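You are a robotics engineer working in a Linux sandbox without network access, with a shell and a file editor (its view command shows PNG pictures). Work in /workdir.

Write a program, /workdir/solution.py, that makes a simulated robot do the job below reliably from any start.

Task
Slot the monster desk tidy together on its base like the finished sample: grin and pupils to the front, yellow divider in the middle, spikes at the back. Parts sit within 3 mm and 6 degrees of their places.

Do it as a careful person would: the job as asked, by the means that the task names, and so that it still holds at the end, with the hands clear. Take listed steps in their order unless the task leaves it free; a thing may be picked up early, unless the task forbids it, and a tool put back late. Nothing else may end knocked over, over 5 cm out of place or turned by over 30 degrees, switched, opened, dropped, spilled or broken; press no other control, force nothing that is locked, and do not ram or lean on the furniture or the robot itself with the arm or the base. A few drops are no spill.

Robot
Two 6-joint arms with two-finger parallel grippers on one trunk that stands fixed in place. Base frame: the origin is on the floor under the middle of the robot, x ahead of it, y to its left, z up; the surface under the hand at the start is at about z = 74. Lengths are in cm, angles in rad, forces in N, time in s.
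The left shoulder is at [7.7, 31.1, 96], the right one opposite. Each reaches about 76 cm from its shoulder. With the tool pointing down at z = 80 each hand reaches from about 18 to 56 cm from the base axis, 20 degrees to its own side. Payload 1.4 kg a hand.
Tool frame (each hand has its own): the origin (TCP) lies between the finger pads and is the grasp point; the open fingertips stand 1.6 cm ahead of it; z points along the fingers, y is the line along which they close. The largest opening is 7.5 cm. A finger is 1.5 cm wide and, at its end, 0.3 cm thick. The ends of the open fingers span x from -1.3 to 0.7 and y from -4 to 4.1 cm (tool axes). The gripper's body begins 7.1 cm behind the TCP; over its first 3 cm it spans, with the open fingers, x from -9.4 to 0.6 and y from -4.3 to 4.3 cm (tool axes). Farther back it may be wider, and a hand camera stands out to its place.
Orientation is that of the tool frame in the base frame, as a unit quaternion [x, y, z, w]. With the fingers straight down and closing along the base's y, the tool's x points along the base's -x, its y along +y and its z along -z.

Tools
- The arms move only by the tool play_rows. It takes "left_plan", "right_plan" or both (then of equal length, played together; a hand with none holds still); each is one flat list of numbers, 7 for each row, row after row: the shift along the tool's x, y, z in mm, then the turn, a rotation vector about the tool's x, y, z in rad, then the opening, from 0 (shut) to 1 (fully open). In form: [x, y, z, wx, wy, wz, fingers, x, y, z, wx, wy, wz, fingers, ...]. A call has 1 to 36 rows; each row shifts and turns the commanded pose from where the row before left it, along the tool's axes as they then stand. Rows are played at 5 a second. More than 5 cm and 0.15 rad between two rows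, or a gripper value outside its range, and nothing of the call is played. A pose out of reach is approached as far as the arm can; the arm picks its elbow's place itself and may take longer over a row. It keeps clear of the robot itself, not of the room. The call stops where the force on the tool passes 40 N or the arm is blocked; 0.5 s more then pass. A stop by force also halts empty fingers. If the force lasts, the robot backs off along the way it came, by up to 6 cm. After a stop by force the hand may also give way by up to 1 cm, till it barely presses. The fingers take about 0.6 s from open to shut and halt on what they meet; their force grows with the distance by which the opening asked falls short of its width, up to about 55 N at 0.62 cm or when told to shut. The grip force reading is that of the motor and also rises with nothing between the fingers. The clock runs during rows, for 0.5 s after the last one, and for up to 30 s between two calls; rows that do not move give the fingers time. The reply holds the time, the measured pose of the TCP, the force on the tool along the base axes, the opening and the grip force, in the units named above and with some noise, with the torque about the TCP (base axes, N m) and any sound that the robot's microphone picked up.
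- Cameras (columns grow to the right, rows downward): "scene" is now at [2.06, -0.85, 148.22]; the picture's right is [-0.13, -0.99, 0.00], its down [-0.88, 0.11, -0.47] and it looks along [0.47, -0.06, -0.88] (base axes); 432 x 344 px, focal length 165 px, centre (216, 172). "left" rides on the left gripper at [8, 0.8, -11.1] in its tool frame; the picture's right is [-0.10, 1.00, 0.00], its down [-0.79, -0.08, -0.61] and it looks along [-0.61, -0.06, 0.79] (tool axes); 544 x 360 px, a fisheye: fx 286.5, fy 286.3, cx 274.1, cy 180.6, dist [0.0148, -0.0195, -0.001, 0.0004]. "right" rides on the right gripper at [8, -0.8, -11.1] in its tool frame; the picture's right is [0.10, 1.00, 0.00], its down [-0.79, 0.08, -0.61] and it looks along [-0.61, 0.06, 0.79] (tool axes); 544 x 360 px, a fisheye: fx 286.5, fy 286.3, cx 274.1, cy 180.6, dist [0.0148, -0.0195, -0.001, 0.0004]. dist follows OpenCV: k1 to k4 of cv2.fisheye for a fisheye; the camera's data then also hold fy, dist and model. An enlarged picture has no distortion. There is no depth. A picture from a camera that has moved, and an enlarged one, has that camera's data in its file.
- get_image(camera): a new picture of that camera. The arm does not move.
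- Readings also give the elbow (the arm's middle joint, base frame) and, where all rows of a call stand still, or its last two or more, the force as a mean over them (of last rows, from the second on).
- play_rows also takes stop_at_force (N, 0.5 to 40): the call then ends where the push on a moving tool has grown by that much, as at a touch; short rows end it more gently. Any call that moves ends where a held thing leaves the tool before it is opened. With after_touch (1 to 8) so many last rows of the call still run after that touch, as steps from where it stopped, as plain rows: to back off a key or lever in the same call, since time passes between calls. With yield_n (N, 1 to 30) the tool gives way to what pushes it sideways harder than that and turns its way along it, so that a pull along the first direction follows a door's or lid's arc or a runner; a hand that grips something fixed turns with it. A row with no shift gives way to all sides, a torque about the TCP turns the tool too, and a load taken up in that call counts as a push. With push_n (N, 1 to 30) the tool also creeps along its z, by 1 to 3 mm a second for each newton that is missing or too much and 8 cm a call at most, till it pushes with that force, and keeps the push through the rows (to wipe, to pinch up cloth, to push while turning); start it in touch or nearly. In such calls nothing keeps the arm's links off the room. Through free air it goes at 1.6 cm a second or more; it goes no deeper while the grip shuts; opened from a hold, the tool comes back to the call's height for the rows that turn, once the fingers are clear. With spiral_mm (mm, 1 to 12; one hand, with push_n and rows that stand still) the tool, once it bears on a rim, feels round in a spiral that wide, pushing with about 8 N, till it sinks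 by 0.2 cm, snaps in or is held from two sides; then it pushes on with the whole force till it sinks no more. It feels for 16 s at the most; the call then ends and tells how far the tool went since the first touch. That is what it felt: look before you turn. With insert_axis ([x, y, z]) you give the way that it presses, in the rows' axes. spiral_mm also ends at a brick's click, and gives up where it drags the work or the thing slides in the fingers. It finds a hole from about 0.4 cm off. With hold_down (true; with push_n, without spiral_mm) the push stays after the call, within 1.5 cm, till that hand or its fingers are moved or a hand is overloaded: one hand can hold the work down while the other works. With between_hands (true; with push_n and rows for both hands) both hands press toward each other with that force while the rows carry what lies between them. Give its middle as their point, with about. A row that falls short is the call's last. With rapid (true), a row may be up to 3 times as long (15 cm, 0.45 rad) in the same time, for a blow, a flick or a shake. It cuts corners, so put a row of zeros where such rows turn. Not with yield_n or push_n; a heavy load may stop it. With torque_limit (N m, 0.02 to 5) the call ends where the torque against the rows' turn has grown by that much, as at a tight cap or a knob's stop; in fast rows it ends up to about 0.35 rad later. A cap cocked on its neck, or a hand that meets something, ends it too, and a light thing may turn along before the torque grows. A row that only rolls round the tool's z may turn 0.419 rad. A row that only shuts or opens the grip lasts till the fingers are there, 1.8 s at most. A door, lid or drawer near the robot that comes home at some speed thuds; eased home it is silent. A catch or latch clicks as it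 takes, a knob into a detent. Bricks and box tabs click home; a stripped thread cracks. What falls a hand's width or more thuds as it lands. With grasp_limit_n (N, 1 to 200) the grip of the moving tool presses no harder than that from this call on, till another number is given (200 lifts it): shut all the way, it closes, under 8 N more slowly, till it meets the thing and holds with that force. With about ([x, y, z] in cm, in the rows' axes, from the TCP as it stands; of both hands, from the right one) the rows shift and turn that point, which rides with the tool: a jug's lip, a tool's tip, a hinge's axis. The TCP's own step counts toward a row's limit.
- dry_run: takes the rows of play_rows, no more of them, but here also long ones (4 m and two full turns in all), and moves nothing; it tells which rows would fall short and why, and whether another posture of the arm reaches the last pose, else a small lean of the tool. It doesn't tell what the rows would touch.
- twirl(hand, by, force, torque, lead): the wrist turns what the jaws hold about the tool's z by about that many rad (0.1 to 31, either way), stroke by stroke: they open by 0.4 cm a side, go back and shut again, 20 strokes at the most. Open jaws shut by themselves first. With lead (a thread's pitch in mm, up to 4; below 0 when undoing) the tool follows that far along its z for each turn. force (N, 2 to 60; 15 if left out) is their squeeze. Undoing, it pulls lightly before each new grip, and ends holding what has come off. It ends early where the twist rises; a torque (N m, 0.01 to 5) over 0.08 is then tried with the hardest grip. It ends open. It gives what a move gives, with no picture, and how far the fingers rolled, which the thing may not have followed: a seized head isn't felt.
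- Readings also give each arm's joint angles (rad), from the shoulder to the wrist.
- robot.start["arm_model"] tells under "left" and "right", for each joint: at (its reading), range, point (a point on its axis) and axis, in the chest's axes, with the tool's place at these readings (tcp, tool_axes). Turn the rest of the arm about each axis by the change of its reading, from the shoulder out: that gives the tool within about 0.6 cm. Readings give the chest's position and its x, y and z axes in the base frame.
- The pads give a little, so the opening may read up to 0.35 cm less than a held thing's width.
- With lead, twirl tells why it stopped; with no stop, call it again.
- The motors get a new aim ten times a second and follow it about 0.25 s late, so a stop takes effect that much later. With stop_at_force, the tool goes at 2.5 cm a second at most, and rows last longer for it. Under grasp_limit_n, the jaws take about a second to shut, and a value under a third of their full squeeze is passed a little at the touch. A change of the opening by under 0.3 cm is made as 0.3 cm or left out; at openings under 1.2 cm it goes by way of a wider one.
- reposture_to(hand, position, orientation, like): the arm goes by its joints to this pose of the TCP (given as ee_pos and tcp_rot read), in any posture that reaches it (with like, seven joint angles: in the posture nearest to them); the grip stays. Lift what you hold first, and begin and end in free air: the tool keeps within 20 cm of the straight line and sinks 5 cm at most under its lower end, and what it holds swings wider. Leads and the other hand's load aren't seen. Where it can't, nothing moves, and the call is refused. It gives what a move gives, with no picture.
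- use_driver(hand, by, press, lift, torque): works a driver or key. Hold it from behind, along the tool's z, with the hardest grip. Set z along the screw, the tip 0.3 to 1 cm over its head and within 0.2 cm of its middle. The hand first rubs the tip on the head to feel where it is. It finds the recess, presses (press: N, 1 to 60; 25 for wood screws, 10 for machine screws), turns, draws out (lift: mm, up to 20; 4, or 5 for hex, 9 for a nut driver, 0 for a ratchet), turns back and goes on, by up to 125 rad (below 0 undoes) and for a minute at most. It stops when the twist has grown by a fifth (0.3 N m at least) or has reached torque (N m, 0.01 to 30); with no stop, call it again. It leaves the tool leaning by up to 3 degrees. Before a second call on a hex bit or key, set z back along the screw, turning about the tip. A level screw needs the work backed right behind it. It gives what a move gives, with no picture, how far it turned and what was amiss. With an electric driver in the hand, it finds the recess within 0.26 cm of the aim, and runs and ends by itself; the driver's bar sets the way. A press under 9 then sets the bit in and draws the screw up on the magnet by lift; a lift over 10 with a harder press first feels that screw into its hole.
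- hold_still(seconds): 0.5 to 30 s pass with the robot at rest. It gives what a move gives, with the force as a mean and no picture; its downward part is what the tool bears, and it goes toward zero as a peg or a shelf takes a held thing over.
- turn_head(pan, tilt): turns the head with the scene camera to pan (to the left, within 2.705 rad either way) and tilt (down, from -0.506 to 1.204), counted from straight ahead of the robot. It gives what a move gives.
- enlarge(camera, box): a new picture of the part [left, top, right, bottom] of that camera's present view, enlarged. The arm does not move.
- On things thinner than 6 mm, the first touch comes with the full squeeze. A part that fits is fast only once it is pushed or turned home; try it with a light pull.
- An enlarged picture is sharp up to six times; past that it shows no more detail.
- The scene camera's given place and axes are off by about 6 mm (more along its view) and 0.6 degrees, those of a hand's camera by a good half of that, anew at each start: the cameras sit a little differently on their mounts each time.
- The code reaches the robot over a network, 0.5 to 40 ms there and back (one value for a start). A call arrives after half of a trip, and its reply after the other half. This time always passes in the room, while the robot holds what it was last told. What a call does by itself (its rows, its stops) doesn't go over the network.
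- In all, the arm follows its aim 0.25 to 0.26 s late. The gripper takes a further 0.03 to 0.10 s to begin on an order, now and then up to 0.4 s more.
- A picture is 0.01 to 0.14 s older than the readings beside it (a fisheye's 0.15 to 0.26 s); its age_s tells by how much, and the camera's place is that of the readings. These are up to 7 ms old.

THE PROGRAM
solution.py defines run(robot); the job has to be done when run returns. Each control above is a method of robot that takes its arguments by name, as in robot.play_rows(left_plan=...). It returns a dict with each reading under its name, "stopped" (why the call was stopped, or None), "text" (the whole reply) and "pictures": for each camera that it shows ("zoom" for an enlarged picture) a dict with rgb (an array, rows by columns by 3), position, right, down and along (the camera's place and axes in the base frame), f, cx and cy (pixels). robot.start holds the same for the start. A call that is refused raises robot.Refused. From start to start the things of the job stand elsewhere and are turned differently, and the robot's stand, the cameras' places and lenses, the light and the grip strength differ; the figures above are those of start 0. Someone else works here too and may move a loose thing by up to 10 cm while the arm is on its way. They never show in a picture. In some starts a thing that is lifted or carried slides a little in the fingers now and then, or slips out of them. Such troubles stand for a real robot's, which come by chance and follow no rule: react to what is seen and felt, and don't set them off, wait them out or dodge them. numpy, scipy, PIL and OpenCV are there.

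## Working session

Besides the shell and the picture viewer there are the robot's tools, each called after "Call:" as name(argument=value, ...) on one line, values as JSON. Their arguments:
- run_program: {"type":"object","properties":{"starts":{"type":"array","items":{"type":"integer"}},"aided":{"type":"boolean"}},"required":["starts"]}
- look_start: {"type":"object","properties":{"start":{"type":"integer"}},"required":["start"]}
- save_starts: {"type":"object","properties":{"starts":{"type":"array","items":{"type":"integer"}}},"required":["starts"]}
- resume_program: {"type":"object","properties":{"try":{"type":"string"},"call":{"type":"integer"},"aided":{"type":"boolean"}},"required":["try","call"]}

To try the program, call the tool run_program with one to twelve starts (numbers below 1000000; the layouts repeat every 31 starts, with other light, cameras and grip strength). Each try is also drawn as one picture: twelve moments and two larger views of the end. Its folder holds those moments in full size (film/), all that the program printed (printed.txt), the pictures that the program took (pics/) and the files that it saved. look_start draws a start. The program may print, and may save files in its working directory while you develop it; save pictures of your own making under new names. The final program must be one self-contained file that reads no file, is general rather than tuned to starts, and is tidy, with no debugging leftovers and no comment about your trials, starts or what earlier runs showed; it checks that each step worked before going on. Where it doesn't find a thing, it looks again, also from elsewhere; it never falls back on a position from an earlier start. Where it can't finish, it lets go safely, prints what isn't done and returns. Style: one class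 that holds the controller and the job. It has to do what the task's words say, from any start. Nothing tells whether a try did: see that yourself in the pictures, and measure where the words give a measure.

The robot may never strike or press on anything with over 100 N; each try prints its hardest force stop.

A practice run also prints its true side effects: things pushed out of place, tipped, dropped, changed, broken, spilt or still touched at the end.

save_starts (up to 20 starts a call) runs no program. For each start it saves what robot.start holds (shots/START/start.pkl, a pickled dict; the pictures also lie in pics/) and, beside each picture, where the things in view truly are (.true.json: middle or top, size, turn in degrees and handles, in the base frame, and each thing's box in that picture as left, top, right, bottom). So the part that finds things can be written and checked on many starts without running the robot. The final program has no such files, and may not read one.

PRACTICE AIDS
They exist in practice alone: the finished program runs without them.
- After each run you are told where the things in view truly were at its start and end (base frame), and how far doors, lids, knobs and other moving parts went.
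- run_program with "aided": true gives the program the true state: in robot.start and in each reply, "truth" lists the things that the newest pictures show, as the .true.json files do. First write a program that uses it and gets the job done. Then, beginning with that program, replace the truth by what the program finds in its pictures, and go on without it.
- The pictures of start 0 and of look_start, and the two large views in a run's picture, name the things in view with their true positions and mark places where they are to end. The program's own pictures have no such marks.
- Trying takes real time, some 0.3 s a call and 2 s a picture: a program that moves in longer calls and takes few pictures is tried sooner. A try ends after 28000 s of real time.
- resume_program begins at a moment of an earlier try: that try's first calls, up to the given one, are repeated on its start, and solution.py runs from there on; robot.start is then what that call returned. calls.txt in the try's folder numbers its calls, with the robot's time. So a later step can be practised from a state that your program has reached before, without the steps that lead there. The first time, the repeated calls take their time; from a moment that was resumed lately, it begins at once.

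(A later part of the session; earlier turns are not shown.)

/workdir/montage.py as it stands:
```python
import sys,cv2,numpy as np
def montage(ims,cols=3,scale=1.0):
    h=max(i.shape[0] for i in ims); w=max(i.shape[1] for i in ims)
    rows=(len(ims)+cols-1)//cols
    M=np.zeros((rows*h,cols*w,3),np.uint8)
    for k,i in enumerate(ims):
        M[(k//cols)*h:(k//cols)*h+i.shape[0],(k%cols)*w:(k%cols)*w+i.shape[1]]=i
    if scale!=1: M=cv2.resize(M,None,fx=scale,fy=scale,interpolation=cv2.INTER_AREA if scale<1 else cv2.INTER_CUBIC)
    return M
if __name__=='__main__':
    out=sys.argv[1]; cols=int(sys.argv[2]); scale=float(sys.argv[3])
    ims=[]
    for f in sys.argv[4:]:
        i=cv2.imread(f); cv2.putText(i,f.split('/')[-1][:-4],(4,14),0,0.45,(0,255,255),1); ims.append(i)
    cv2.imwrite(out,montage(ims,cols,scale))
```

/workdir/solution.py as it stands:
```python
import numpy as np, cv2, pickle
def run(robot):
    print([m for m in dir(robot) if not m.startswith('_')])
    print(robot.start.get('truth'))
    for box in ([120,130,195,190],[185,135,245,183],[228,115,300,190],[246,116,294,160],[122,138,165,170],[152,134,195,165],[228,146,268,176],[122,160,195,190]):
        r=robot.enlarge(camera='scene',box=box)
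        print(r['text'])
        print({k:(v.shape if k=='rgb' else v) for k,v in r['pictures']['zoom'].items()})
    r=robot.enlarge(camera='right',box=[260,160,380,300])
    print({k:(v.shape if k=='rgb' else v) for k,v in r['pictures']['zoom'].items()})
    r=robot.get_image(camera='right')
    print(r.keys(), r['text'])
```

View /workdir/v/m.png

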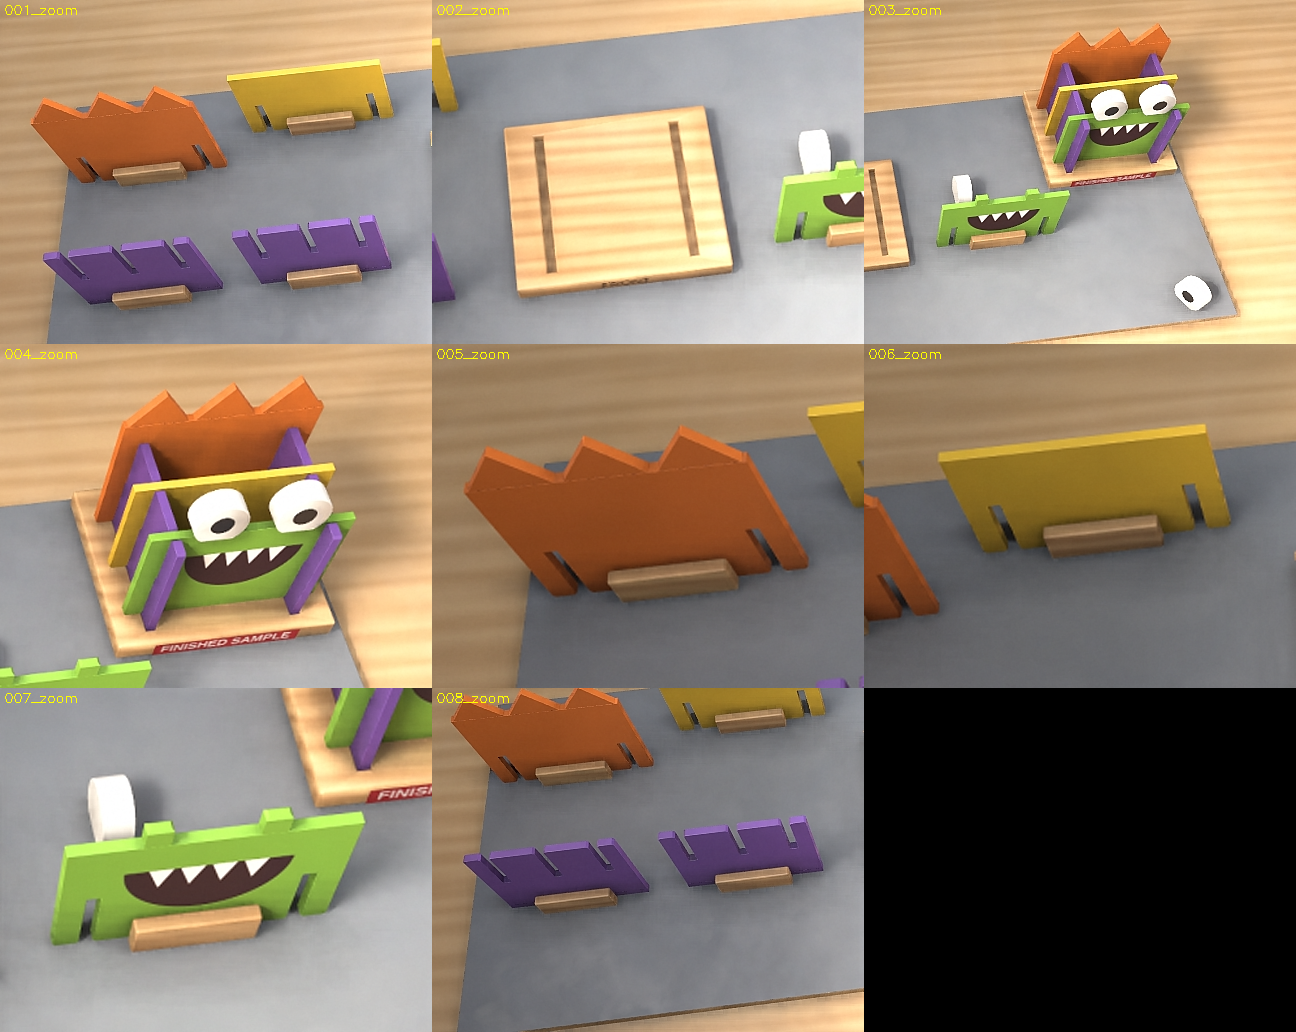

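View /workdir/runs/004_start0/film.png

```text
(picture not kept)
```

```bash
cd /workdir; mkdir -p dev; cat > dev/lib0.py <<'E'
import numpy as np, cv2, pickle, time, os
from scipy.spatial.transform import Rotation as Rot
np.set_printoptions(precision=3,suppress=True,linewidth=200)
def T_(R,p):
    T=np.eye(4);T[:3,:3]=R;T[:3,3]=p;return T
def inv(T): return T_(T[:3,:3].T,-T[:3,:3].T@T[:3,3])
def rv(v): return Rot.from_rotvec(v).as_matrix()
def lg(R): return Rot.from_matrix(R).as_rotvec()
DOWN=np.diag([-1.,1,-1])
def Rz(d): return rv([0,0,np.radians(d)])
def Ry(d): return rv([0,np.radians(d),0])
def Rx(d): return rv([np.radians(d),0,0])
class Dev:
    def __init__(s,robot):
        s.r=robot; s.last=robot.start; s.log=[]
        s.cmd={h:s.pose(h) for h in('left','right')}
        s.open={h:min(1,s.last[h+'_grip_width']/7.5) for h in('left','right')}
    def pose(s,h): return T_(Rot.from_quat(s.last[h+'_tcp_rot']).as_matrix(),s.last[h+'_ee_pos'])
    def upd(s,r):
        s.last={**s.last,**r}
    def rows(s,h,T,step=3,ang=0.12,op=None):
        A=s.cmd[h]; d=T[:3,3]-A[:3,3]; w=lg(A[:3,:3].T@T[:3,:3])
        n=max(1,int(np.ceil(max(np.linalg.norm(d)/step,np.linalg.norm(w)/ang))))
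        out=[]
        for i in range(n):
            R=A[:3,:3]@rv(w*i/n)
            out.append([*(R.T@d/n*10),*(w/n),s.open[h] if op is None else op])
        return out
    def go(s,h,T,step=3,ang=0.12,op=None,still=0,quiet=False,**kw):
        rows=s.rows(h,T,step,ang,op)
        if op is not None: s.open[h]=op
        rows+=[[0,0,0,0,0,0,s.open[h]]]*still
        for i in range(0,len(rows),36):
            r=s.r.play_rows(**{h+'_plan':[float(x) for row in rows[i:i+36] for x in row]},**kw)
            s.upd(r)
        s.cmd[h]=T.copy()
        P=s.pose(h)
        if not quiet: print('go',h,'t',r['t'],'cmd',T[:3,3],'err',P[:3,3]-T[:3,3],'rot',np.degrees(lg(P[:3,:3]@T[:3,:3].T)),'F',r[h+'_wrist_force'],'w',r[h+'_grip_width'],r['stopped'],list(r.get('pictures',{})))
        return r
    def pic(s,cam,box=None,tag=''):
        r=s.r.get_image(camera=cam) if box is None else s.r.enlarge(camera=cam,box=[float(b) for b in box])
        p=r['pictures'][cam if box is None else 'zoom']
        s.log.append(dict(tag=tag,cam=cam,box=box,pic=p,truth=r.get('truth'),state={k:v for k,v in s.last.items() if k not in('pictures','arm_model','truth')}))
        return p
    def save(s): pickle.dump(s.log,open('log.pkl','wb'))
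E
cat > dev/e1.py <<'E'
def run(robot):
    print(os.getcwd(), os.path.exists('/workdir/dev/lib0.py'))
    d=Dev(robot)
    t0=time.time()
    r=d.go('right',T_(DOWN,[36,-35,99])); print(r['text']); print(r.keys()); print(time.time()-t0)
    r=d.go('right',T_(DOWN,[36,-35,99]))
    r=d.go('right',T_(DOWN,[36,-35,99]),still=3); print(r['text'])
    for i in range(6):
        d.go('right',T_(DOWN,[36+0.2*(i+1),-35,99]))
    for i in range(6):
        d.go('right',T_(DOWN,[37.2-0.2*(i+1),-35,99]))
    for i in range(6):
        d.go('right',T_(DOWN,[36,-35+0.2*(i+1),99]))
    for i in range(6):
        d.go('right',T_(DOWN,[36,-33.8-0.2*(i+1),99]))
    for i in range(6):
        d.go('right',T_(DOWN,[36,-35,99+0.2*(i+1)]))
    for i in range(6):
        d.go('right',T_(DOWN,[36,-35,100.2-0.2*(i+1)]))
    print(time.time()-t0)
    d.go('right',T_(Ry(-20)@DOWN,[42,-35.5,90]))
    d.pic('right'); d.pic('right',[170,60,380,270])
    d.go('right',T_(Ry(-20)@DOWN,[42,-20.5,92]))
    d.go('right',T_(DOWN,[41,-20.5,88]))
    d.pic('right'); d.pic('right',[150,40,400,290])
    d.go('right',T_(DOWN,[41,-20.5,92]))
    d.go('right',T_(DOWN,[44,-3,92]))
    d.go('right',T_(Ry(20)@DOWN,[42,-3,84]))
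    d.pic('right'); d.pic('right',[150,20,400,270])
    d.go('left',T_(DOWN,[39,29,95]))
    d.go('left',T_(DOWN,[39,29,87]))
    d.pic('left'); d.pic('left',[150,40,400,290])
    d.save()
    print(time.time()-t0)
E
cat dev/lib0.py dev/e1.py > solution.py
```

```text
(no output)
```

Call:
run_program(starts=[0], aided=true)

```text
start 0: the program ran to its end; ended at 41 s after 55 calls; force stops 0; side effects: none; picture: runs/005_start0/film.png
truly, at the start (base frame, cm): side panel middle [39.5, 14.5, 79.2], turned -90.0 degrees; side panel middle [39.5, 29.0, 79.2], turned -90.0 degrees; spiked panel middle [52.0, 30.0, 80.9], turned -90.0 degrees; divider panel middle [55.5, 14.5, 78.9], turned -90.0 degrees; face panel middle [41.0, -20.5, 79.5], turned -90.0 degrees; wooden eye middle [31.0, -39.4, 76.4], turned -152.0 degrees; wooden eye middle [46.9, -17.8, 76.4], turned 0.0 degrees; finished desk tidy middle [53.3, -35.5, 81.6], turned -90.0 degrees; red jumper middle [48.3, -69.9, 76.7], its own corners (two of the hem, then the upper outer ends) [[49.2, -60.6, 74.5], [53.5, -81.1, 74.2], [47.2, -72.0, 74.1], [46.0, -70.7, 74.1]], the middle of its top edge [55.5, -72.4, 74.2], 15% lying open
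truly, at the end (base frame, cm): side panel middle [39.5, 14.5, 79.2], turned -90.0 degrees; side panel middle [39.5, 29.0, 79.2], turned -90.0 degrees; spiked panel middle [52.0, 30.0, 80.9], turned -90.0 degrees; divider panel middle [55.5, 14.5, 78.9], turned -90.0 degrees; face panel middle [41.0, -20.5, 79.5], turned -90.0 degrees; wooden eye middle [31.0, -39.4, 76.4], turned -152.0 degrees; wooden eye middle [46.9, -17.8, 76.4], turned 0.0 degrees; desk tidy base middle [45.5, -3.0, 75.6], turned -90.0 degrees; desk tidy project board middle [44.5, -3.0, 75.4], turned -90.0 degrees; finished desk tidy middle [53.3, -35.5, 81.6], turned -90.0 degrees
 []
go right t 21.7 cmd [ 36.  -35.   99.2] err [-0.04  0.13 -0.08] rot [0. 0. 0.] F [-0.5, 0.6, 0.2] w 7.51 None []
go right t 22.4 cmd [ 36.  -35.   99.4] err [ 0.01  0.11 -0.05] rot [ 0.    -0.115 -0.115] F [-2.2, 0.7, -0.9] w 7.51 None []
go right t 23.1 cmd [ 36.  -35.   99.6] err [-0.01  0.11 -0.05] rot [ 0.    -0.115 -0.115] F [-1.2, 0.8, -1.4] w 7.51 None []
go right t 23.9 cmd [ 36.  -35.   99.8] err [-0.02  0.12 -0.03] rot [ 0.    -0.115 -0.115] F [0.1, 0.2, 0.4] w 7.51 None []
go right t 24.6 cmd [ 36. -35. 100.] err [ 0.01  0.12 -0.07] rot [ 0.    -0.229 -0.115] F [-0.1, -1.0, -0.8] w 7.51 None []
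go right t 25.3 cmd [ 36.  -35.  100.2] err [ 0.    0.12 -0.03] rot [ 0.    -0.229 -0.115] F [-0.3, -0.2, -0.2] w 7.51 None []
go right t 26.0 cmd [ 36. -35. 100.] err [0.01 0.12 0.16] rot [ 0.    -0.229 -0.115] F [2.2, -0.4, 0.5] w 7.51 None []
go right t 26.8 cmd [ 36.  -35.   99.8] err [-0.07  0.1   0.12] rot [ 0.     0.    -0.115] F [0.5, 0.6, 0.8] w 7.51 None []
go right t 27.5 cmd [ 36.  -35.   99.6] err [-0.09  0.12  0.1 ] rot [ 0.     0.115 -0.115] F [0.8, 0.7, 0.4] w 7.51 None []
go right t 28.2 cmd [ 36.  -35.   99.4] err [-0.08  0.11  0.07] rot [ 0.115  0.115 -0.115] F [-2.2, 1.2, -0.6] w 7.51 None []
go right t 28.9 cmd [ 36.  -35.   99.2] err [-0.05  0.14  0.13] rot [ 0.     0.    -0.115] F [1.5, 0.5, 1.8] w 7.51 None []
go right t 29.6 cmd [ 36. -35.  99.] err [-0.07  0.13  0.07] rot [ 0.115  0.229 -0.115] F [0.6, 0.5, -0.3] w 7.51 None []
8.997132778167725
go right t 31.0 cmd [ 42.  -35.5  90. ] err [ 0.01  0.24 -0.02] rot [-0.398 -0.149  0.279] F [0.3, -0.2, 0.9] w 7.51 None []
go right t 32.8 cmd [ 42.  -20.5  92. ] err [-0.25  0.01 -0.16] rot [ 0.053 -0.282  0.359] F [-2.4, -1.7, 0.0] w 7.51 None []
go right t 33.9 cmd [ 41.  -20.5  88. ] err [-0.1   0.05  0.08] rot [-0.344 -0.115  0.115] F [-2.9, -0.3, 0.1] w 7.51 None []
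go right t 34.9 cmd [ 41.  -20.5  92. ] err [-0.08  0.06 -0.5 ] rot [-0.458  0.688  0.229] F [-2.4, -0.5, -0.2] w 7.51 None []
go right t 36.6 cmd [44. -3. 92.] err [-0.26 -2.23  0.1 ] rot [ 0.229 -0.802  0.344] F [-0.1, -0.8, 0.6] w 7.51 None []
go right t 37.4 cmd [42. -3. 84.] err [ 1.25 -2.36  6.71] rot [  0.133 -18.167   0.093] F [2.9, 1.0, 0.4] w 7.51 None []
go left t 39.6 cmd [39. 29. 95.] err [-0.19 -0.02  0.1 ] rot [0.    0.229 0.   ] F [-2.2, -0.2, -0.7] w 7.51 None []
go left t 40.7 cmd [39. 29. 87.] err [ 0.14 -0.01  0.25] rot [ 0.    -0.344  0.115] F [0.1, -0.3, 1.0] w 7.51 None []
17.488989114761353
```

```bash
cd /workdir; cut -c1-400 runs/005_start0/printed.txt | head -62; ls runs/005_start0 runs/005_start0/pics; python3 montage.py v/m.png 4 0.8 $(ls runs/005_start0/pics/*.png | grep -v 000_)
```

```text
/workdir/runs/005_start0 True
go right t 1.6 cmd [ 36. -35.  99.] err [-0.16 -0.04 -0.05] rot [-0.115 -0.344  0.   ] F [-4.0, 0.1, -2.0] w 7.51 None []
t: 1.6
left_ee_pos: [26.09, 46.79, 101.63]
left_tcp_rot: [-0.002, 1.0, 0.007, 0.0]
left_wrist_force: [0.0, -0.3, -0.6]
left_wrist_torque: [-0.04, -0.01, -0.02]
left_grip_width: 7.51
left_gripper_force: 0.1
left_joint angles: [-0.595, 0.094, 0.0, 1.583, 1.457, 1.583, -0.592]
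left_elbow: [9.71, 32.49, 122.3]
right_ee_pos: [35.84, -35.04, 98.95]
right_tcp_rot: [0.0, 1.0, -0.001, 0.003]
right_wrist_force: [-4.0, 0.1, -2.0]
right_wrist_torque: [-0.02, -0.01, 0.01]
right_grip_width: 7.51
right_gripper_force: 0.1
right_joint angles: [-0.147, 0.279, 0.0, 1.468, 1.388, 1.571, -0.147]
right_elbow: [15.2, -31.41, 121.41]
right joints allow a turn about the tool's z of: [2.269, -1.92]
chest position: [0.02, -0.01, 96.0]
chest axes: [[1.0, 0.0, 0.0], [0.0, 1.0, 0.0], [0.0, 0.0, 1.0]]
head pan, tilt: [-0.127, 1.08]
dict_keys(['stopped', 'text', 't', 'left_ee_pos', 'left_tcp_rot', 'left_wrist_force', 'left_wrist_torque', 'left_grip_width', 'left_gripper_force', 'left_joint angles', 'left_elbow', 'right_ee_pos', 'right_tcp_rot', 'right_wrist_force', 'right_wrist_torque', 'right_grip_width', 'right_gripper_force', 'right_joint angles', 'right_elbow', "right joints allow a turn about the tool's z of", 'chest pos
0.5054776668548584
go right t 2.3 cmd [ 36. -35.  99.] err [-0.13 -0.05  0.  ] rot [ 0.    -0.458  0.   ] F [-0.8, 0.2, -0.3] w 7.51 None []
go right t 3.6 cmd [ 36. -35.  99.] err [-0.13 -0.04  0.  ] rot [ 0.    -0.229  0.   ] F [-1.5, -0.6, -0.4] w 7.51 None []
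t: 3.6
left_ee_pos: [26.11, 46.77, 101.63]
left_tcp_rot: [-0.001, 1.0, 0.007, 0.0]
left_wrist_force: [-0.2, 0.9, 0.9]
left_mean force: [-0.08, -0.06, -0.05]
left_wrist_torque: [0.0, 0.01, -0.01]
left_grip_width: 7.51
left_gripper_force: 0.1
left_joint angles: [-0.593, 0.094, 0.0, 1.583, 1.457, 1.583, -0.592]
left_elbow: [9.71, 32.49, 122.3]
right_ee_pos: [35.87, -35.04, 99.0]
right_tcp_rot: [0.0, 1.0, 0.0, 0.002]
right_wrist_force: [-1.5, -0.6, -0.4]
right_mean force: [-1.27, 0.29, -0.79]
right_wrist_torque: [0.0, -0.06, 0.03]
right_grip_width: 7.51
right_gripper_force: 0.1
right_joint angles: [-0.147, 0.283, 0.0, 1.461, 1.393, 1.571, -0.147]
right_elbow: [15.32, -31.39, 121.4]
right joints allow a turn about the tool's z of: [2.269, -1.92]
chest position: [0.02, -0.01, 96.0]
chest axes: [[1.0, 0.0, 0.0], [0.0, 1.0, 0.0], [0.0, 0.0, 1.0]]
head pan, tilt: [-0.127, 1.08]
go right t 4.3 cmd [ 36.2 -35.   99. ] err [-0.14 -0.07 -0.01] rot [ 0.    -0.229  0.115] F [-1.3, 0.1, 0.3] w 7.51 None []
go right t 5.1 cmd [ 36.4 -35.   99. ] err [-0.14 -0.11  0.01] rot [ 0.    -0.344  0.115] F [-1.0, -0.4, 0.2] w 7.51 None []
go right t 5.8 cmd [ 36.6 -35.   99. ] err [-0.1   0.01 -0.01] rot [ 0.    -0.229  0.115] F [-0.1, 0.0, -0.5] w 7.51 None []
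go right t 6.5 cmd [ 36.8 -35.   99. ] err [-0.1  -0.03  0.01] rot [ 0.    -0.344  0.115] F [-1.0, -0.1, -0.3] w 7.51 None []
go right t 7.2 cmd [ 37. -35.  99.] err [-0.11 -0.04  0.1 ] rot [ 0.    -0.229  0.115] F [-0.2, -0.6, -1.0] w 7.51 None []
go right t 8.0 cmd [ 37.2 -35.   99. ] err [-0.05 -0.11  0.07] rot [ 0.    -0.344  0.115] F [-1.4, 0.5, 0.0] w 7.51 None []
go right t 8.7 cmd [ 37. -35.  99.] err [ 0.06 -0.1   0.04] rot [ 0.    -0.229  0.115] F [0.0, -0.7, 0.3] w 7.51 None []
go right t 9.4 cmd [ 36.8 -35.   99. ] err [-0.02 -0.06 -0.14] rot [0.115 0.344 0.115] F [1.3, -1.4, -0.3] w 7.51 None []
go right t 10.1 cmd [ 36.6 -35.   99. ] err [-0.04  0.   -0.15] rot [0.115 0.344 0.115] F [2.1, -0.4, 0.3] w 7.51 None []
go right t 10.8 cmd [ 36.4 -35.   99. ] err [ 0.02  0.02 -0.04] rot [0.115 0.344 0.115] F [2.2, -0.6, 0.6] w 7.51 None []
go right t 11.6 cmd [ 36.2 -35.   99. ] err [-0.13  0.   -0.07] rot [0.115 0.344 0.115] F [1.0, -1.1, 0.7] w 7.51 None []
go right t 12.3 cmd [ 36. -35.  99.] err [-0.06  0.08 -0.03] rot [0.115 0.344 0.115] F [2.7, -0.8, 0.3] w 7.51 None []
runs/005_start0:
calls.txt
film
film.png
log.pkl
pics
printed.txt
solution.py

runs/005_start0/pics:
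000_left.json
000_left.png
000_right.json
000_right.png
000_scene.json
000_scene.png
047_right.json
047_right.png
048_zoom.json
048_zoom.png
051_right.json
051_right.png
052_zoom.json
052_zoom.png
057_right.json
057_right.png
058_zoom.json
058_zoom.png
061_left.json
061_left.png
062_zoom.json
062_zoom.png
```

View /workdir/v/m.png

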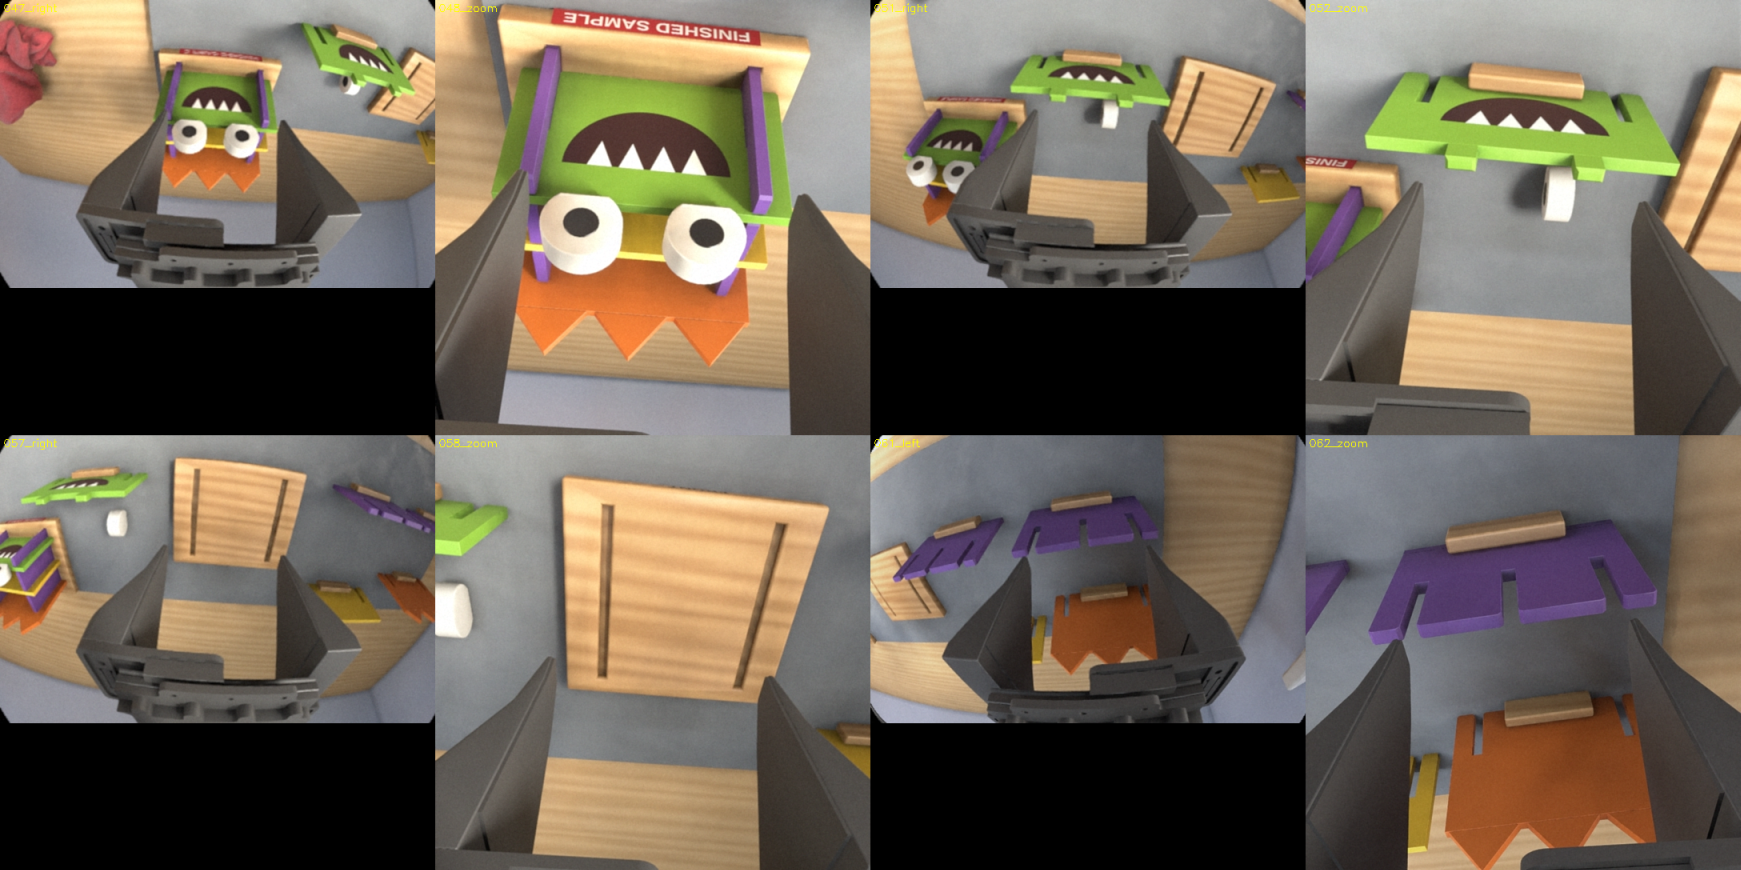

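```bash
cd /workdir; cat >> dev/lib0.py <<'E'
LIM=np.array([[-2.583,3.019],[-1.536,2.059],[0.035,3.054],[-1.536,1.536],[0.035,3.107],[-2.059,2.059]])
def ik(h,T):
    """returns joints(6), stretch"""
    s=1 if h=='left' else -1
    R=T[:3,:3]; W=T[:3,3]-4.4*R[:,0]-16.63*R[:,2]-np.array([6,30*s,96])
    az=np.arctan2(W[1],W[0]); rad=np.array([np.cos(az),np.sin(az),0]); lat=np.array([-np.sin(az),np.cos(az),0])
    z=R[:,2]; pitch=np.arctan2(z@rad,z[2])%(2*np.pi)
    u=np.sin(pitch)*rad+np.cos(pitch)*np.array([0,0,1])
    r=np.hypot(W[0],W[1])-2-7.39*np.sin(pitch); hh=W[2]-7.39*np.cos(pitch)
    D=np.hypot(r,hh); c=(D*D-26.4**2-25.22**2)/(2*26.4*25.22)
    e=np.arccos(np.clip(c,-1,1))
    q2=np.arctan2(r,hh)-np.arctan2(25.22*np.sin(e),26.4+25.22*np.cos(e))
    q4=e+0.240; q5=pitch-q2-q4
    side=np.arcsin(np.clip(z@lat,-1,1))
    x0=np.cross(lat,u)
    q7=np.arctan2(np.cross(x0,R[:,0])@z,x0@R[:,0])
    return np.array([-s*az,q2,q4,q5,np.pi/2+s*side,-s*q7]),D
def margin(h,T):
    q,D=ik(h,T)
    return min((q-LIM[:,0]).min(),(LIM[:,1]-q).min(),(51.0-D)/10)
def mount(h):
    s=1 if h=='left' else -1
    M=np.array([[-0.10*s,1,0],[-0.79,-0.08*s,-0.61],[-0.61,-0.06*s,0.79]]).T
    U,_,V=np.linalg.svd(M)
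    return T_(U@V,[8,0.8*s,-11.1])
def camT(p): 
    M=np.array([p['right'],p['down'],p['along']]).T; U,_,V=np.linalg.svd(M)
    return T_(U@V,p['position'])
def look_pose(h,target,az,el,dist,up=15):
    """camera looks along azimuth az (deg), down by el; target 'up' deg off the axis, away from the fingers"""
    best=None
    v=np.array([np.cos(np.radians(el))*np.cos(np.radians(az)),np.cos(np.radians(el))*np.sin(np.radians(az)),-np.sin(np.radians(el))])
    right=np.array([-np.sin(np.radians(az)),np.cos(np.radians(az)),0])
    for roll in range(-180,180,10):
        C=np.array([right,np.cross(v,right),v]).T@Rz(roll)@Rx(-up)
        T=T_(C,np.array(target)-dist*v)@inv(mount(h))
        pts=np.array([[0,4,1.6],[0,-4,1.6],[-9.4,4.3,-7],[-9.4,-4.3,-7],[11,0,-10]])@T[:3,:3].T+T[:3,3]
        sc=min(margin(h,T),0.2)-abs(roll)*0.0005-max(0,80-pts[:,2].min())
        if best is None or sc>best[0]: best=(sc,T,roll,pts[:,2].min())
    return best
def project(p,X,C=None):
    C=camT(p) if C is None else C
    Y=(np.atleast_2d(X)-C[:3,3])@C[:3,:3]
    xy=Y[:,:2]/Y[:,2:]
    if p.get('model')=='fisheye':
        r=np.hypot(*xy.T)+1e-12; t=np.arctan(r); k=p['dist']
        xy=xy*(t*(1+k[0]*t**2+k[1]*t**4+k[2]*t**6+k[3]*t**8)/r)[:,None]
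    return xy*[p['f'],p.get('fy',p['f'])]+[p['cx'],p['cy']]
E
cat > dev/t1.py <<'E'
exec(open('dev/lib0.py').read())
L=pickle.load(open('runs/005_start0/log.pkl','rb'))
for e in L[::2]:
    st=e['state']
    for h in('left','right'):
        T=T_(Rot.from_quat(st[h+'_tcp_rot']).as_matrix(),st[h+'_ee_pos'])
        print(h,ik(h,T),np.array(st[h+'_joint angles'])[[0,1,3,4,5,6]])
        if e['cam']==h: print(inv(T)@camT(e['pic']))
for e in L: print(e['box'],{k:(v.shape if k=='rgb' else v) for k,v in e['pic'].items()})
E
python3 dev/t1.py
```

```text
left (array([-0.594,  0.095,  1.582,  1.457,  1.582, -0.592]), np.float64(40.44263577043827)) [-0.593  0.093  1.583  1.457  1.583 -0.592]
right (array([-0.149,  0.238,  1.879,  0.676,  1.525, -0.146]), np.float64(35.24400882480149)) [-0.148  0.239  1.878  0.679  1.525 -0.147]
[[  0.095  -0.787  -0.609   8.074]
 [  0.995   0.075   0.059  -0.828]
 [ -0.001  -0.612   0.791 -11.073]
 [  0.      0.      0.      1.   ]]
left (array([-0.594,  0.095,  1.582,  1.457,  1.582, -0.592]), np.float64(40.44263577043827)) [-0.593  0.093  1.583  1.457  1.583 -0.592]
right (array([0.241, 0.559, 1.503, 1.079, 1.577, 0.239]), np.float64(41.67249180200145)) [0.241 0.56  1.501 1.08  1.576 0.239]
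[[  0.097  -0.787  -0.61    8.049]
 [  0.995   0.075   0.062  -0.75 ]
 [ -0.003  -0.613   0.79  -11.052]
 [  0.      0.      0.      1.   ]]
left (array([-0.594,  0.096,  1.581,  1.457,  1.582, -0.592]), np.float64(40.448284072666056)) [-0.593  0.093  1.583  1.457  1.583 -0.592]
right (array([0.528, 0.997, 0.644, 1.527, 1.553, 0.526]), np.float64(50.57046975701393)) [0.529 0.997 0.646 1.525 1.553 0.525]
[[  0.098  -0.786  -0.611   8.069]
 [  0.995   0.077   0.061  -0.722]
 [ -0.001  -0.614   0.789 -11.049]
 [  0.      0.      0.      1.   ]]
left (array([0.027, 0.456, 1.694, 0.985, 1.571, 0.029]), np.float64(38.5717239327998)) [0.026 0.456 1.693 0.986 1.571 0.028]
[[ -0.098  -0.786  -0.61    8.062]
 [  0.995  -0.079  -0.059   0.766]
 [ -0.002  -0.613   0.79  -11.169]
 [  0.      0.      0.      1.   ]]
right (array([0.529, 1.   , 0.641, 1.53 , 1.554, 0.525]), np.float64(50.58867196000655)) [0.529 0.997 0.646 1.527 1.555 0.525]
None {'position': array([ 30.62, -36.09,  97.6 ]), 'right': array([-0.095,  0.995, -0.039]), 'down': array([0.528, 0.083, 0.845]), 'along': array([ 0.844,  0.06 , -0.533]), 'f': 286.5, 'cx': 274.1, 'cy': 180.6, 'fy': 286.3, 'dist': array([ 0.015, -0.019, -0.001,  0.   ]), 'model': 'fisheye', 'age_s': 0.253, 'rgb': (360, 544, 3)}
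[170, 60, 380, 270] {'position': array([ 30.62, -36.1 ,  97.6 ]), 'right': array([-0.095,  0.995, -0.038]), 'down': array([0.528, 0.083, 0.845]), 'along': array([ 0.844,  0.06 , -0.533]), 'f': 665.5, 'cx': 269.2, 'cy': 315.8, 'age_s': 0.227, 'rgb': (544, 544, 3)}
None {'position': array([ 32.83, -21.15,  99.12]), 'right': array([-0.099,  0.995, -0.004]), 'down': array([0.785, 0.081, 0.614]), 'along': array([ 0.611,  0.058, -0.789]), 'f': 286.5, 'cx': 274.1, 'cy': 180.6, 'fy': 286.3, 'dist': array([ 0.015, -0.019, -0.001,  0.   ]), 'model': 'fisheye', 'age_s': 0.227, 'rgb': (360, 544, 3)}
[150, 40, 400, 290] {'position': array([ 32.84, -21.15,  99.12]), 'right': array([-0.099,  0.995, -0.004]), 'down': array([0.785, 0.081, 0.615]), 'along': array([ 0.612,  0.058, -0.789]), 'f': 532.9, 'cx': 269.5, 'cy': 310.3, 'age_s': 0.244, 'rgb': (544, 544, 3)}
None {'position': array([ 35.54,  -6.12, 102.01]), 'right': array([-0.1  ,  0.995,  0.006]), 'down': array([0.805, 0.078, 0.589]), 'along': array([ 0.585,  0.064, -0.808]), 'f': 286.5, 'cx': 274.1, 'cy': 180.6, 'fy': 286.3, 'dist': array([ 0.015, -0.019, -0.001,  0.   ]), 'model': 'fisheye', 'age_s': 0.224, 'rgb': (360, 544, 3)}
[150, 20, 400, 270] {'position': array([ 35.53,  -6.12, 102.  ]), 'right': array([-0.1  ,  0.995,  0.005]), 'down': array([0.805, 0.078, 0.588]), 'along': array([ 0.585,  0.063, -0.809]), 'f': 516.5, 'cx': 269.4, 'cy': 357.7, 'age_s': 0.23, 'rgb': (544, 544, 3)}
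None {'position': array([31.01, 29.74, 98.37]), 'right': array([0.096, 0.995, 0.002]), 'down': array([ 0.783, -0.077,  0.618]), 'along': array([ 0.615, -0.058, -0.786]), 'f': 286.5, 'cx': 274.1, 'cy': 180.6, 'fy': 286.3, 'dist': array([ 0.015, -0.019, -0.001,  0.   ]), 'model': 'fisheye', 'age_s': 0.223, 'rgb': (360, 544, 3)}
[150, 40, 400, 290] {'position': array([31.01, 29.74, 98.38]), 'right': array([0.096, 0.995, 0.002]), 'down': array([ 0.783, -0.077,  0.618]), 'along': array([ 0.615, -0.058, -0.786]), 'f': 532.9, 'cx': 269.5, 'cy': 310.3, 'age_s': 0.22, 'rgb': (544, 544, 3)}
```

```bash
cd /workdir; cat >> dev/lib0.py <<'E'
def look(d,h,target,az,el,dist,size,tag,up=12):
    sc,T,roll,zm=look_pose(h,target,az,el,dist,up)
    print(tag,'score',round(sc,2),'roll',roll,'zmin',round(zm,1))
    if sc<-0.1: return
    A=d.cmd[h].copy(); A[2,3]=max(A[2,3],94); B=T.copy(); B[2,3]=max(B[2,3],94)
    d.go(h,A,quiet=True); d.go(h,B,quiet=True); d.go(h,T,still=2)
    p=d.pic(h,tag=tag); c=project(p,target)[0]; w=size/dist*286/2+18
    c=np.clip(c,w,[544-w,360-w])
    d.pic(h,[c[0]-w,c[1]-w,c[0]+w,c[1]+w],tag=tag)
E
cat > dev/e2.py <<'E'
def run(robot):
    d=Dev(robot)
    eyes=[t for t in robot.start['truth'] if t['name']=='wooden eye']
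    if any(t['tilt']>0 for t in eyes):
        t=[t for t in eyes if t['tilt']>0][0]
        for az,el in ((0,80),(30,60),(-30,50),(60,45),(-70,45),(120,60),(-120,60),(180,70)):
            look(d,'right',t['centre'],az,el,21,4,'eye')
    else:
        look(d,'left',[39.5,29,79.2],0,40,22,13,'side')
        look(d,'left',[39.5,29,77],-80,55,22,8,'holder')
        look(d,'left',[52,30,81],0,42,25,15,'spiked')
        look(d,'left',[55.5,14.5,79],-15,42,25,14,'divider')
        d.go('left',T_(DOWN,[30,40,96]))
        look(d,'right',[41,-20.5,79.5],0,38,22,14,'face')
        look(d,'right',[45.5,-3,76],30,60,22,18,'base')
        look(d,'right',[45.5,-3,76],70,50,22,18,'base')
        look(d,'right',[53.3,-35.5,82],0,25,26,17,'sample')
        look(d,'right',[53.3,-35.5,82],75,30,26,17,'sample')
        look(d,'right',[53.3,-35.5,82],20,65,26,17,'sample')
        look(d,'right',[31,-39.4,76.4],-62,45,20,4,'eye')
    d.save()
E
cat dev/lib0.py dev/e2.py > solution.py
```

```text
(no output)
```

Call:
run_program(starts=[0,4,7], aided=true)

```text
start 0: the program ran to its end; ended at 58 s after 56 calls; force stops 0; side effects: none; picture: runs/006_start0/film.png
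truly, at the start (base frame, cm): side panel middle [39.5, 14.5, 79.2], turned -90.0 degrees; side panel middle [39.5, 29.0, 79.2], turned -90.0 degrees; spiked panel middle [52.0, 30.0, 80.9], turned -90.0 degrees; divider panel middle [55.5, 14.5, 78.9], turned -90.0 degrees; face panel middle [41.0, -20.5, 79.5], turned -90.0 degrees; wooden eye middle [31.0, -39.4, 76.4], turned -152.0 degrees; wooden eye middle [46.9, -17.8, 76.4], turned 0.0 degrees; finished desk tidy middle [53.3, -35.5, 81.6], turned -90.0 degrees; red jumper middle [48.3, -69.9, 76.7], its own corners (two of the hem, then the upper outer ends) [[49.2, -60.6, 74.5], [53.5, -81.1, 74.2], [47.2, -72.0, 74.1], [46.0, -70.7, 74.1]], the middle of its top edge [55.5, -72.4, 74.2], 15% lying open
truly, at the end (base frame, cm): side panel middle [39.5, 14.5, 79.2], turned -90.0 degrees; side panel middle [39.5, 29.0, 79.2], turned -90.0 degrees; spiked panel middle [52.0, 30.0, 80.9], turned -90.0 degrees; divider panel middle [55.5, 14.5, 78.9], turned -90.0 degrees; face panel middle [41.0, -20.5, 79.5], turned -90.0 degrees; wooden eye middle [31.0, -39.4, 76.4], turned -152.0 degrees; wooden eye middle [46.9, -17.8, 76.4], turned 0.0 degrees; finished desk tidy middle [53.3, -35.5, 81.6], turned -90.0 degrees; desk tidy base middle [45.5, -3.0, 75.6], turned -90.0 degrees; red jumper middle [48.3, -69.9, 76.7], its own corners (two of the hem, then the upper outer ends) [[49.2, -60.6, 74.5], [53.5, -81.1, 74.2], [47.2, -72.0, 74.1], [46.0, -70.7, 74.1]], the middle of its top edge [55.5, -72.4, 74.2], 15% lying open; desk tidy project board middle [44.5, -3.0, 75.4], turned -90.0 degrees
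side score 0.2 roll 0 zmin 84.9
go left t 4.5 cmd [34.546 28.993 86.54 ] err [-0.086 -0.113  0.23 ] rot [-0.222 -0.082 -0.124] F [0.2, 0.3, 0.1] w 7.51 None []
holder score 0.2 roll 0 zmin 83.7
go left t 10.1 cmd [38.992 31.84  85.372] err [ 0.248 -0.05   0.228] rot [-0.054 -0.184  0.033] F [-0.3, -0.3, 0.0] w 7.51 None []
spiked score 0.2 roll 0 zmin 88.9
go left t 15.6 cmd [45.076 29.993 90.515] err [-0.016 -0.003  0.305] rot [-0.08 -0.32 -0.11] F [0.4, 0.8, -1.4] w 7.51 None []
divider score 0.2 roll 0 zmin 86.9
go left t 19.4 cmd [48.81  16.285 88.515] err [-0.09   0.045  0.255] rot [-0.232 -0.405 -0.093] F [0.0, -0.5, -0.4] w 7.51 None []
go left t 22.2 cmd [30. 40. 96.] err [-0.11 -0.14 -0.42] rot [-0.344  0.458  0.229] F [-1.0, -0.9, -0.4] w 7.51 None []
face score 0.2 roll 0 zmin 85.0
go right t 27.0 cmd [ 35.793 -20.493  86.662] err [0.077 0.103 0.108] rot [ 0.237 -0.198  0.107] F [-0.7, 0.4, 0.1] w 7.51 None []
base score 0.2 roll 0 zmin 83.0
go right t 31.8 cmd [43.639 -4.066 84.591] err [0.171 0.026 0.629] rot [ 0.158 -0.685 -0.032] F [1.0, 0.9, -0.1] w 7.51 None []
base score 0.2 roll 0 zmin 82.4
go right t 36.6 cmd [44.261 -6.384 84.088] err [-0.061  0.194  0.332] rot [-0.035 -0.523 -0.146] F [-0.1, -0.4, 0.2] w 7.51 None []
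sample score 0.2 roll 0 zmin 88.0
go right t 42.3 cmd [ 42.99  -35.493  89.498] err [-0.04   0.103  0.342] rot [-0.144 -0.592  0.284] F [-1.8, 0.0, 0.2] w 7.51 None []
sample score 0.18 roll -10 zmin 88.6
go right t 47.5 cmd [ 50.39  -44.697  90.335] err [0.17  0.187 0.285] rot [ 0.186 -0.283 -0.076] F [0.1, 0.5, 0.6] w 7.51 None []
sample score 0.18 roll -30 zmin 91.8
go right t 51.9 cmd [ 49.707 -35.504  94.231] err [0.073 0.014 0.089] rot [-0.019 -0.32   0.494] F [-0.5, 0.4, -0.8] w 7.51 None []
eye score 0.2 roll 0 zmin 81.1
go right t 58.1 cmd [ 29.654 -36.853  82.729] err [ 0.226 -0.027  0.191] rot [ 0.102 -0.151  0.327] F [-0.8, 1.2, -0.7] w 7.51 None []

start 4: the program ran to its end; ended at 45 s after 40 calls; force stops 0; side effects: none; picture: runs/006_start4/film.png
truly, at the start (base frame, cm): side panel middle [44.5, 29.5, 79.2], turned -90.0 degrees; side panel middle [44.5, 44.0, 79.2], turned -90.0 degrees; spiked panel middle [57.0, 45.0, 80.9], turned -90.0 degrees; divider panel middle [60.5, 29.5, 78.9], turned -90.0 degrees; face panel middle [46.0, -5.5, 79.5], turned -90.0 degrees; wooden eye middle [38.6, -34.9, 75.5], turned 82.0 degrees; wooden eye middle [50.9, -5.1, 76.4], turned -131.0 degrees; red jumper middle [53.3, -54.9, 76.7], its own corners (two of the hem, then the upper outer ends) [[54.2, -45.6, 74.5], [58.6, -66.1, 74.2], [52.2, -57.0, 74.1], [51.1, -55.7, 74.1]], the middle of its top edge [60.5, -57.3, 74.2], 15% lying open; finished desk tidy middle [58.3, -20.5, 81.6], turned -90.0 degrees
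truly, at the end (base frame, cm): side panel middle [44.5, 29.5, 79.2], turned -90.0 degrees; side panel middle [44.5, 44.0, 79.2], turned -90.0 degrees; spiked panel middle [57.0, 45.0, 80.9], turned -90.0 degrees; divider panel middle [60.5, 29.5, 78.9], turned -90.0 degrees; face panel middle [46.0, -5.5, 79.5], turned -90.0 degrees; wooden eye middle [38.6, -34.9, 75.5], turned 82.0 degrees; wooden eye middle [50.9, -5.1, 76.4], turned -131.0 degrees; finished desk tidy middle [58.3, -20.5, 81.6], turned -90.0 degrees; red jumper middle [53.3, -54.9, 76.7], its own corners (two of the hem, then the upper outer ends) [[54.2, -45.6, 74.5], [58.6, -66.1, 74.2], [52.2, -57.0, 74.1], [51.1, -55.7, 74.1]], the middle of its top edge [60.5, -57.3, 74.2], 15% lying open
eye score 0.2 roll 0 zmin 81.7
go right t 3.8 cmd [ 39.696 -34.893  83.322] err [-0.806 -0.607  0.388] rot [ 0.266 -2.336  0.722] F [-0.8, -0.5, -0.8] w 7.5 None []
eye score 0.2 roll 0 zmin 81.6
go right t 8.7 cmd [ 37.172 -35.716  83.225] err [-0.722 -0.684  0.265] rot [-0.106 -2.277  0.537] F [0.1, 0.2, -0.3] w 7.5 None []
eye score 0.2 roll 0 zmin 81.2
go right t 14.2 cmd [ 36.039 -33.413  82.822] err [-0.829 -0.597  0.458] rot [ 0.178 -2.232  0.464] F [-0.5, 0.3, 0.2] w 7.5 None []
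eye score 0.2 roll 0 zmin 80.9
go right t 20.8 cmd [ 36.8   -38.004  82.536] err [-0.84  -0.746  0.404] rot [-0.357 -2.361  0.542] F [-0.5, 0.9, 0.5] w 7.5 None []
eye score 0.2 roll 0 zmin 80.9
go right t 28.3 cmd [ 37.379 -31.526  82.536] err [-0.709 -0.474  0.304] rot [ 0.267 -2.107  0.903] F [0.8, -0.3, 0.3] w 7.5 None []
eye score 0.19 roll 20 zmin 80.9
go right t 37.2 cmd [ 40.202 -36.019  83.153] err [-0.802 -0.331  0.407] rot [ 0.274 -2.251  0.569] F [0.6, 0.1, 0.5] w 7.5 None []
eye score 0.2 roll -10 zmin 81.3
go right t 40.9 cmd [ 39.812 -33.662  83.206] err [-1.802 -2.728  5.874] rot [ -14.878   -1.194 -128.525] F [0.2, -0.7, 0.0] w 7.5 None []
eye score 0.17 roll -60 zmin 80.2
go right t 45.4 cmd [ 40.03  -37.015  82.975] err [-4.83   2.295  5.475] rot [ -14.711   -1.614 -128.441] F [0.2, 0.4, 0.2] w 7.5 None []

start 7: the program ran to its end; ended at 48 s after 40 calls; force stops 0; side effects: none; picture: runs/006_start7/film.png
truly, at the start (base frame, cm): side panel middle [34.5, 29.5, 79.2], turned -90.0 degrees; side panel middle [34.5, 44.0, 79.2], turned -90.0 degrees; spiked panel middle [47.0, 45.0, 80.9], turned -90.0 degrees; divider panel middle [50.5, 29.5, 78.9], turned -90.0 degrees; face panel middle [36.0, -5.5, 79.5], turned -90.0 degrees; wooden eye middle [26.1, 5.9, 76.4], turned -109.0 degrees; wooden eye middle [22.7, -30.4, 74.8], turned -30.0 degrees; desk tidy base middle [40.5, 12.0, 75.6], turned -90.0 degrees; desk tidy project board middle [39.5, 12.0, 75.4], turned -90.0 degrees; finished desk tidy middle [48.3, -20.5, 81.6], turned -90.0 degrees
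truly, at the end (base frame, cm): side panel middle [34.5, 29.5, 79.2], turned -90.0 degrees; side panel middle [34.5, 44.0, 79.2], turned -90.0 degrees; spiked panel middle [47.0, 45.0, 80.9], turned -90.0 degrees; divider panel middle [50.5, 29.5, 78.9], turned -90.0 degrees; face panel middle [36.0, -5.5, 79.5], turned -90.0 degrees; wooden eye middle [26.1, 5.9, 76.4], turned -109.0 degrees; wooden eye middle [22.7, -30.4, 74.8], turned -30.0 degrees; desk tidy base middle [40.5, 12.0, 75.6], turned -90.0 degrees; desk tidy project board middle [39.5, 12.0, 75.4], turned -90.0 degrees; finished desk tidy middle [48.3, -20.5, 81.6], turned -90.0 degrees; red jumper middle [43.3, -54.9, 76.7], its own corners (two of the hem, then the upper outer ends) [[44.2, -45.6, 74.5], [48.6, -66.1, 74.2], [42.2, -57.0, 74.1], [41.1, -55.7, 74.1]], the middle of its top edge [50.5, -57.3, 74.2], 15% lying open
eye score 0.2 roll 0 zmin 81.0
go right t 5.0 cmd [ 23.796 -30.393  82.622] err [0.054 0.013 0.098] rot [ 0.16  -0.262  0.032] F [0.5, -0.5, 0.8] w 7.49 None []
eye score 0.2 roll 0 zmin 80.9
go right t 9.7 cmd [ 21.272 -31.216  82.525] err [ 0.148 -0.124  0.115] rot [-0.466 -0.467 -0.273] F [0.4, 0.0, 0.1] w 7.49 None []
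eye score 0.2 roll 0 zmin 80.5
go right t 14.7 cmd [ 20.139 -28.913  82.122] err [-0.099  0.163  2.418] rot [ 0.107 -0.038 -0.086] F [0.4, 0.4, -0.5] w 7.49 None []
eye score 0.2 roll 0 zmin 80.2
go right t 20.9 cmd [ 20.9   -33.504  81.836] err [-0.02  -0.196  2.594] rot [-0.43   0.032 -0.153] F [-0.3, -1.9, 0.1] w 7.49 None []
eye score 0.2 roll 0 zmin 80.2
go right t 28.6 cmd [ 21.479 -27.026  81.836] err [0.081 0.116 2.544] rot [ 0.304 -0.048 -0.189] F [0.7, 1.1, -1.1] w 7.49 None []
eye score 0.2 roll 10 zmin 80.5
go right t 33.4 cmd [ 23.899 -31.643  82.507] err [-2.459  0.673  3.043] rot [ -1.275  20.534 149.788] F [0.0, 0.4, 0.4] w 7.49 None []
eye score 0.19 roll -20 zmin 80.2
go right t 41.0 cmd [ 24.315 -29.284  82.451] err [-4.465 -2.936  4.789] rot [ -1.49   20.711 149.644] F [-0.1, 0.9, 0.7] w 7.49 None []
eye score 0.18 roll 40 zmin 80.2
go right t 48.2 cmd [ 23.51  -28.838  82.5  ] err [-3.16  -4.412  5.39 ] rot [ -1.276  21.386 149.52 ] F [0.1, -0.6, 0.0] w 7.49 None []
```

```bash
cd /workdir; python3 montage.py v/m.png 4 0.8 runs/006_start0/pics/*zoom.png;  python3 montage.py v/m2.png 6 0.5 $(ls runs/006_start4/pics/*zoom.png | head -6) $(ls runs/006_start7/pics/*zoom.png | head -6)
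```

```text
(no output)
```

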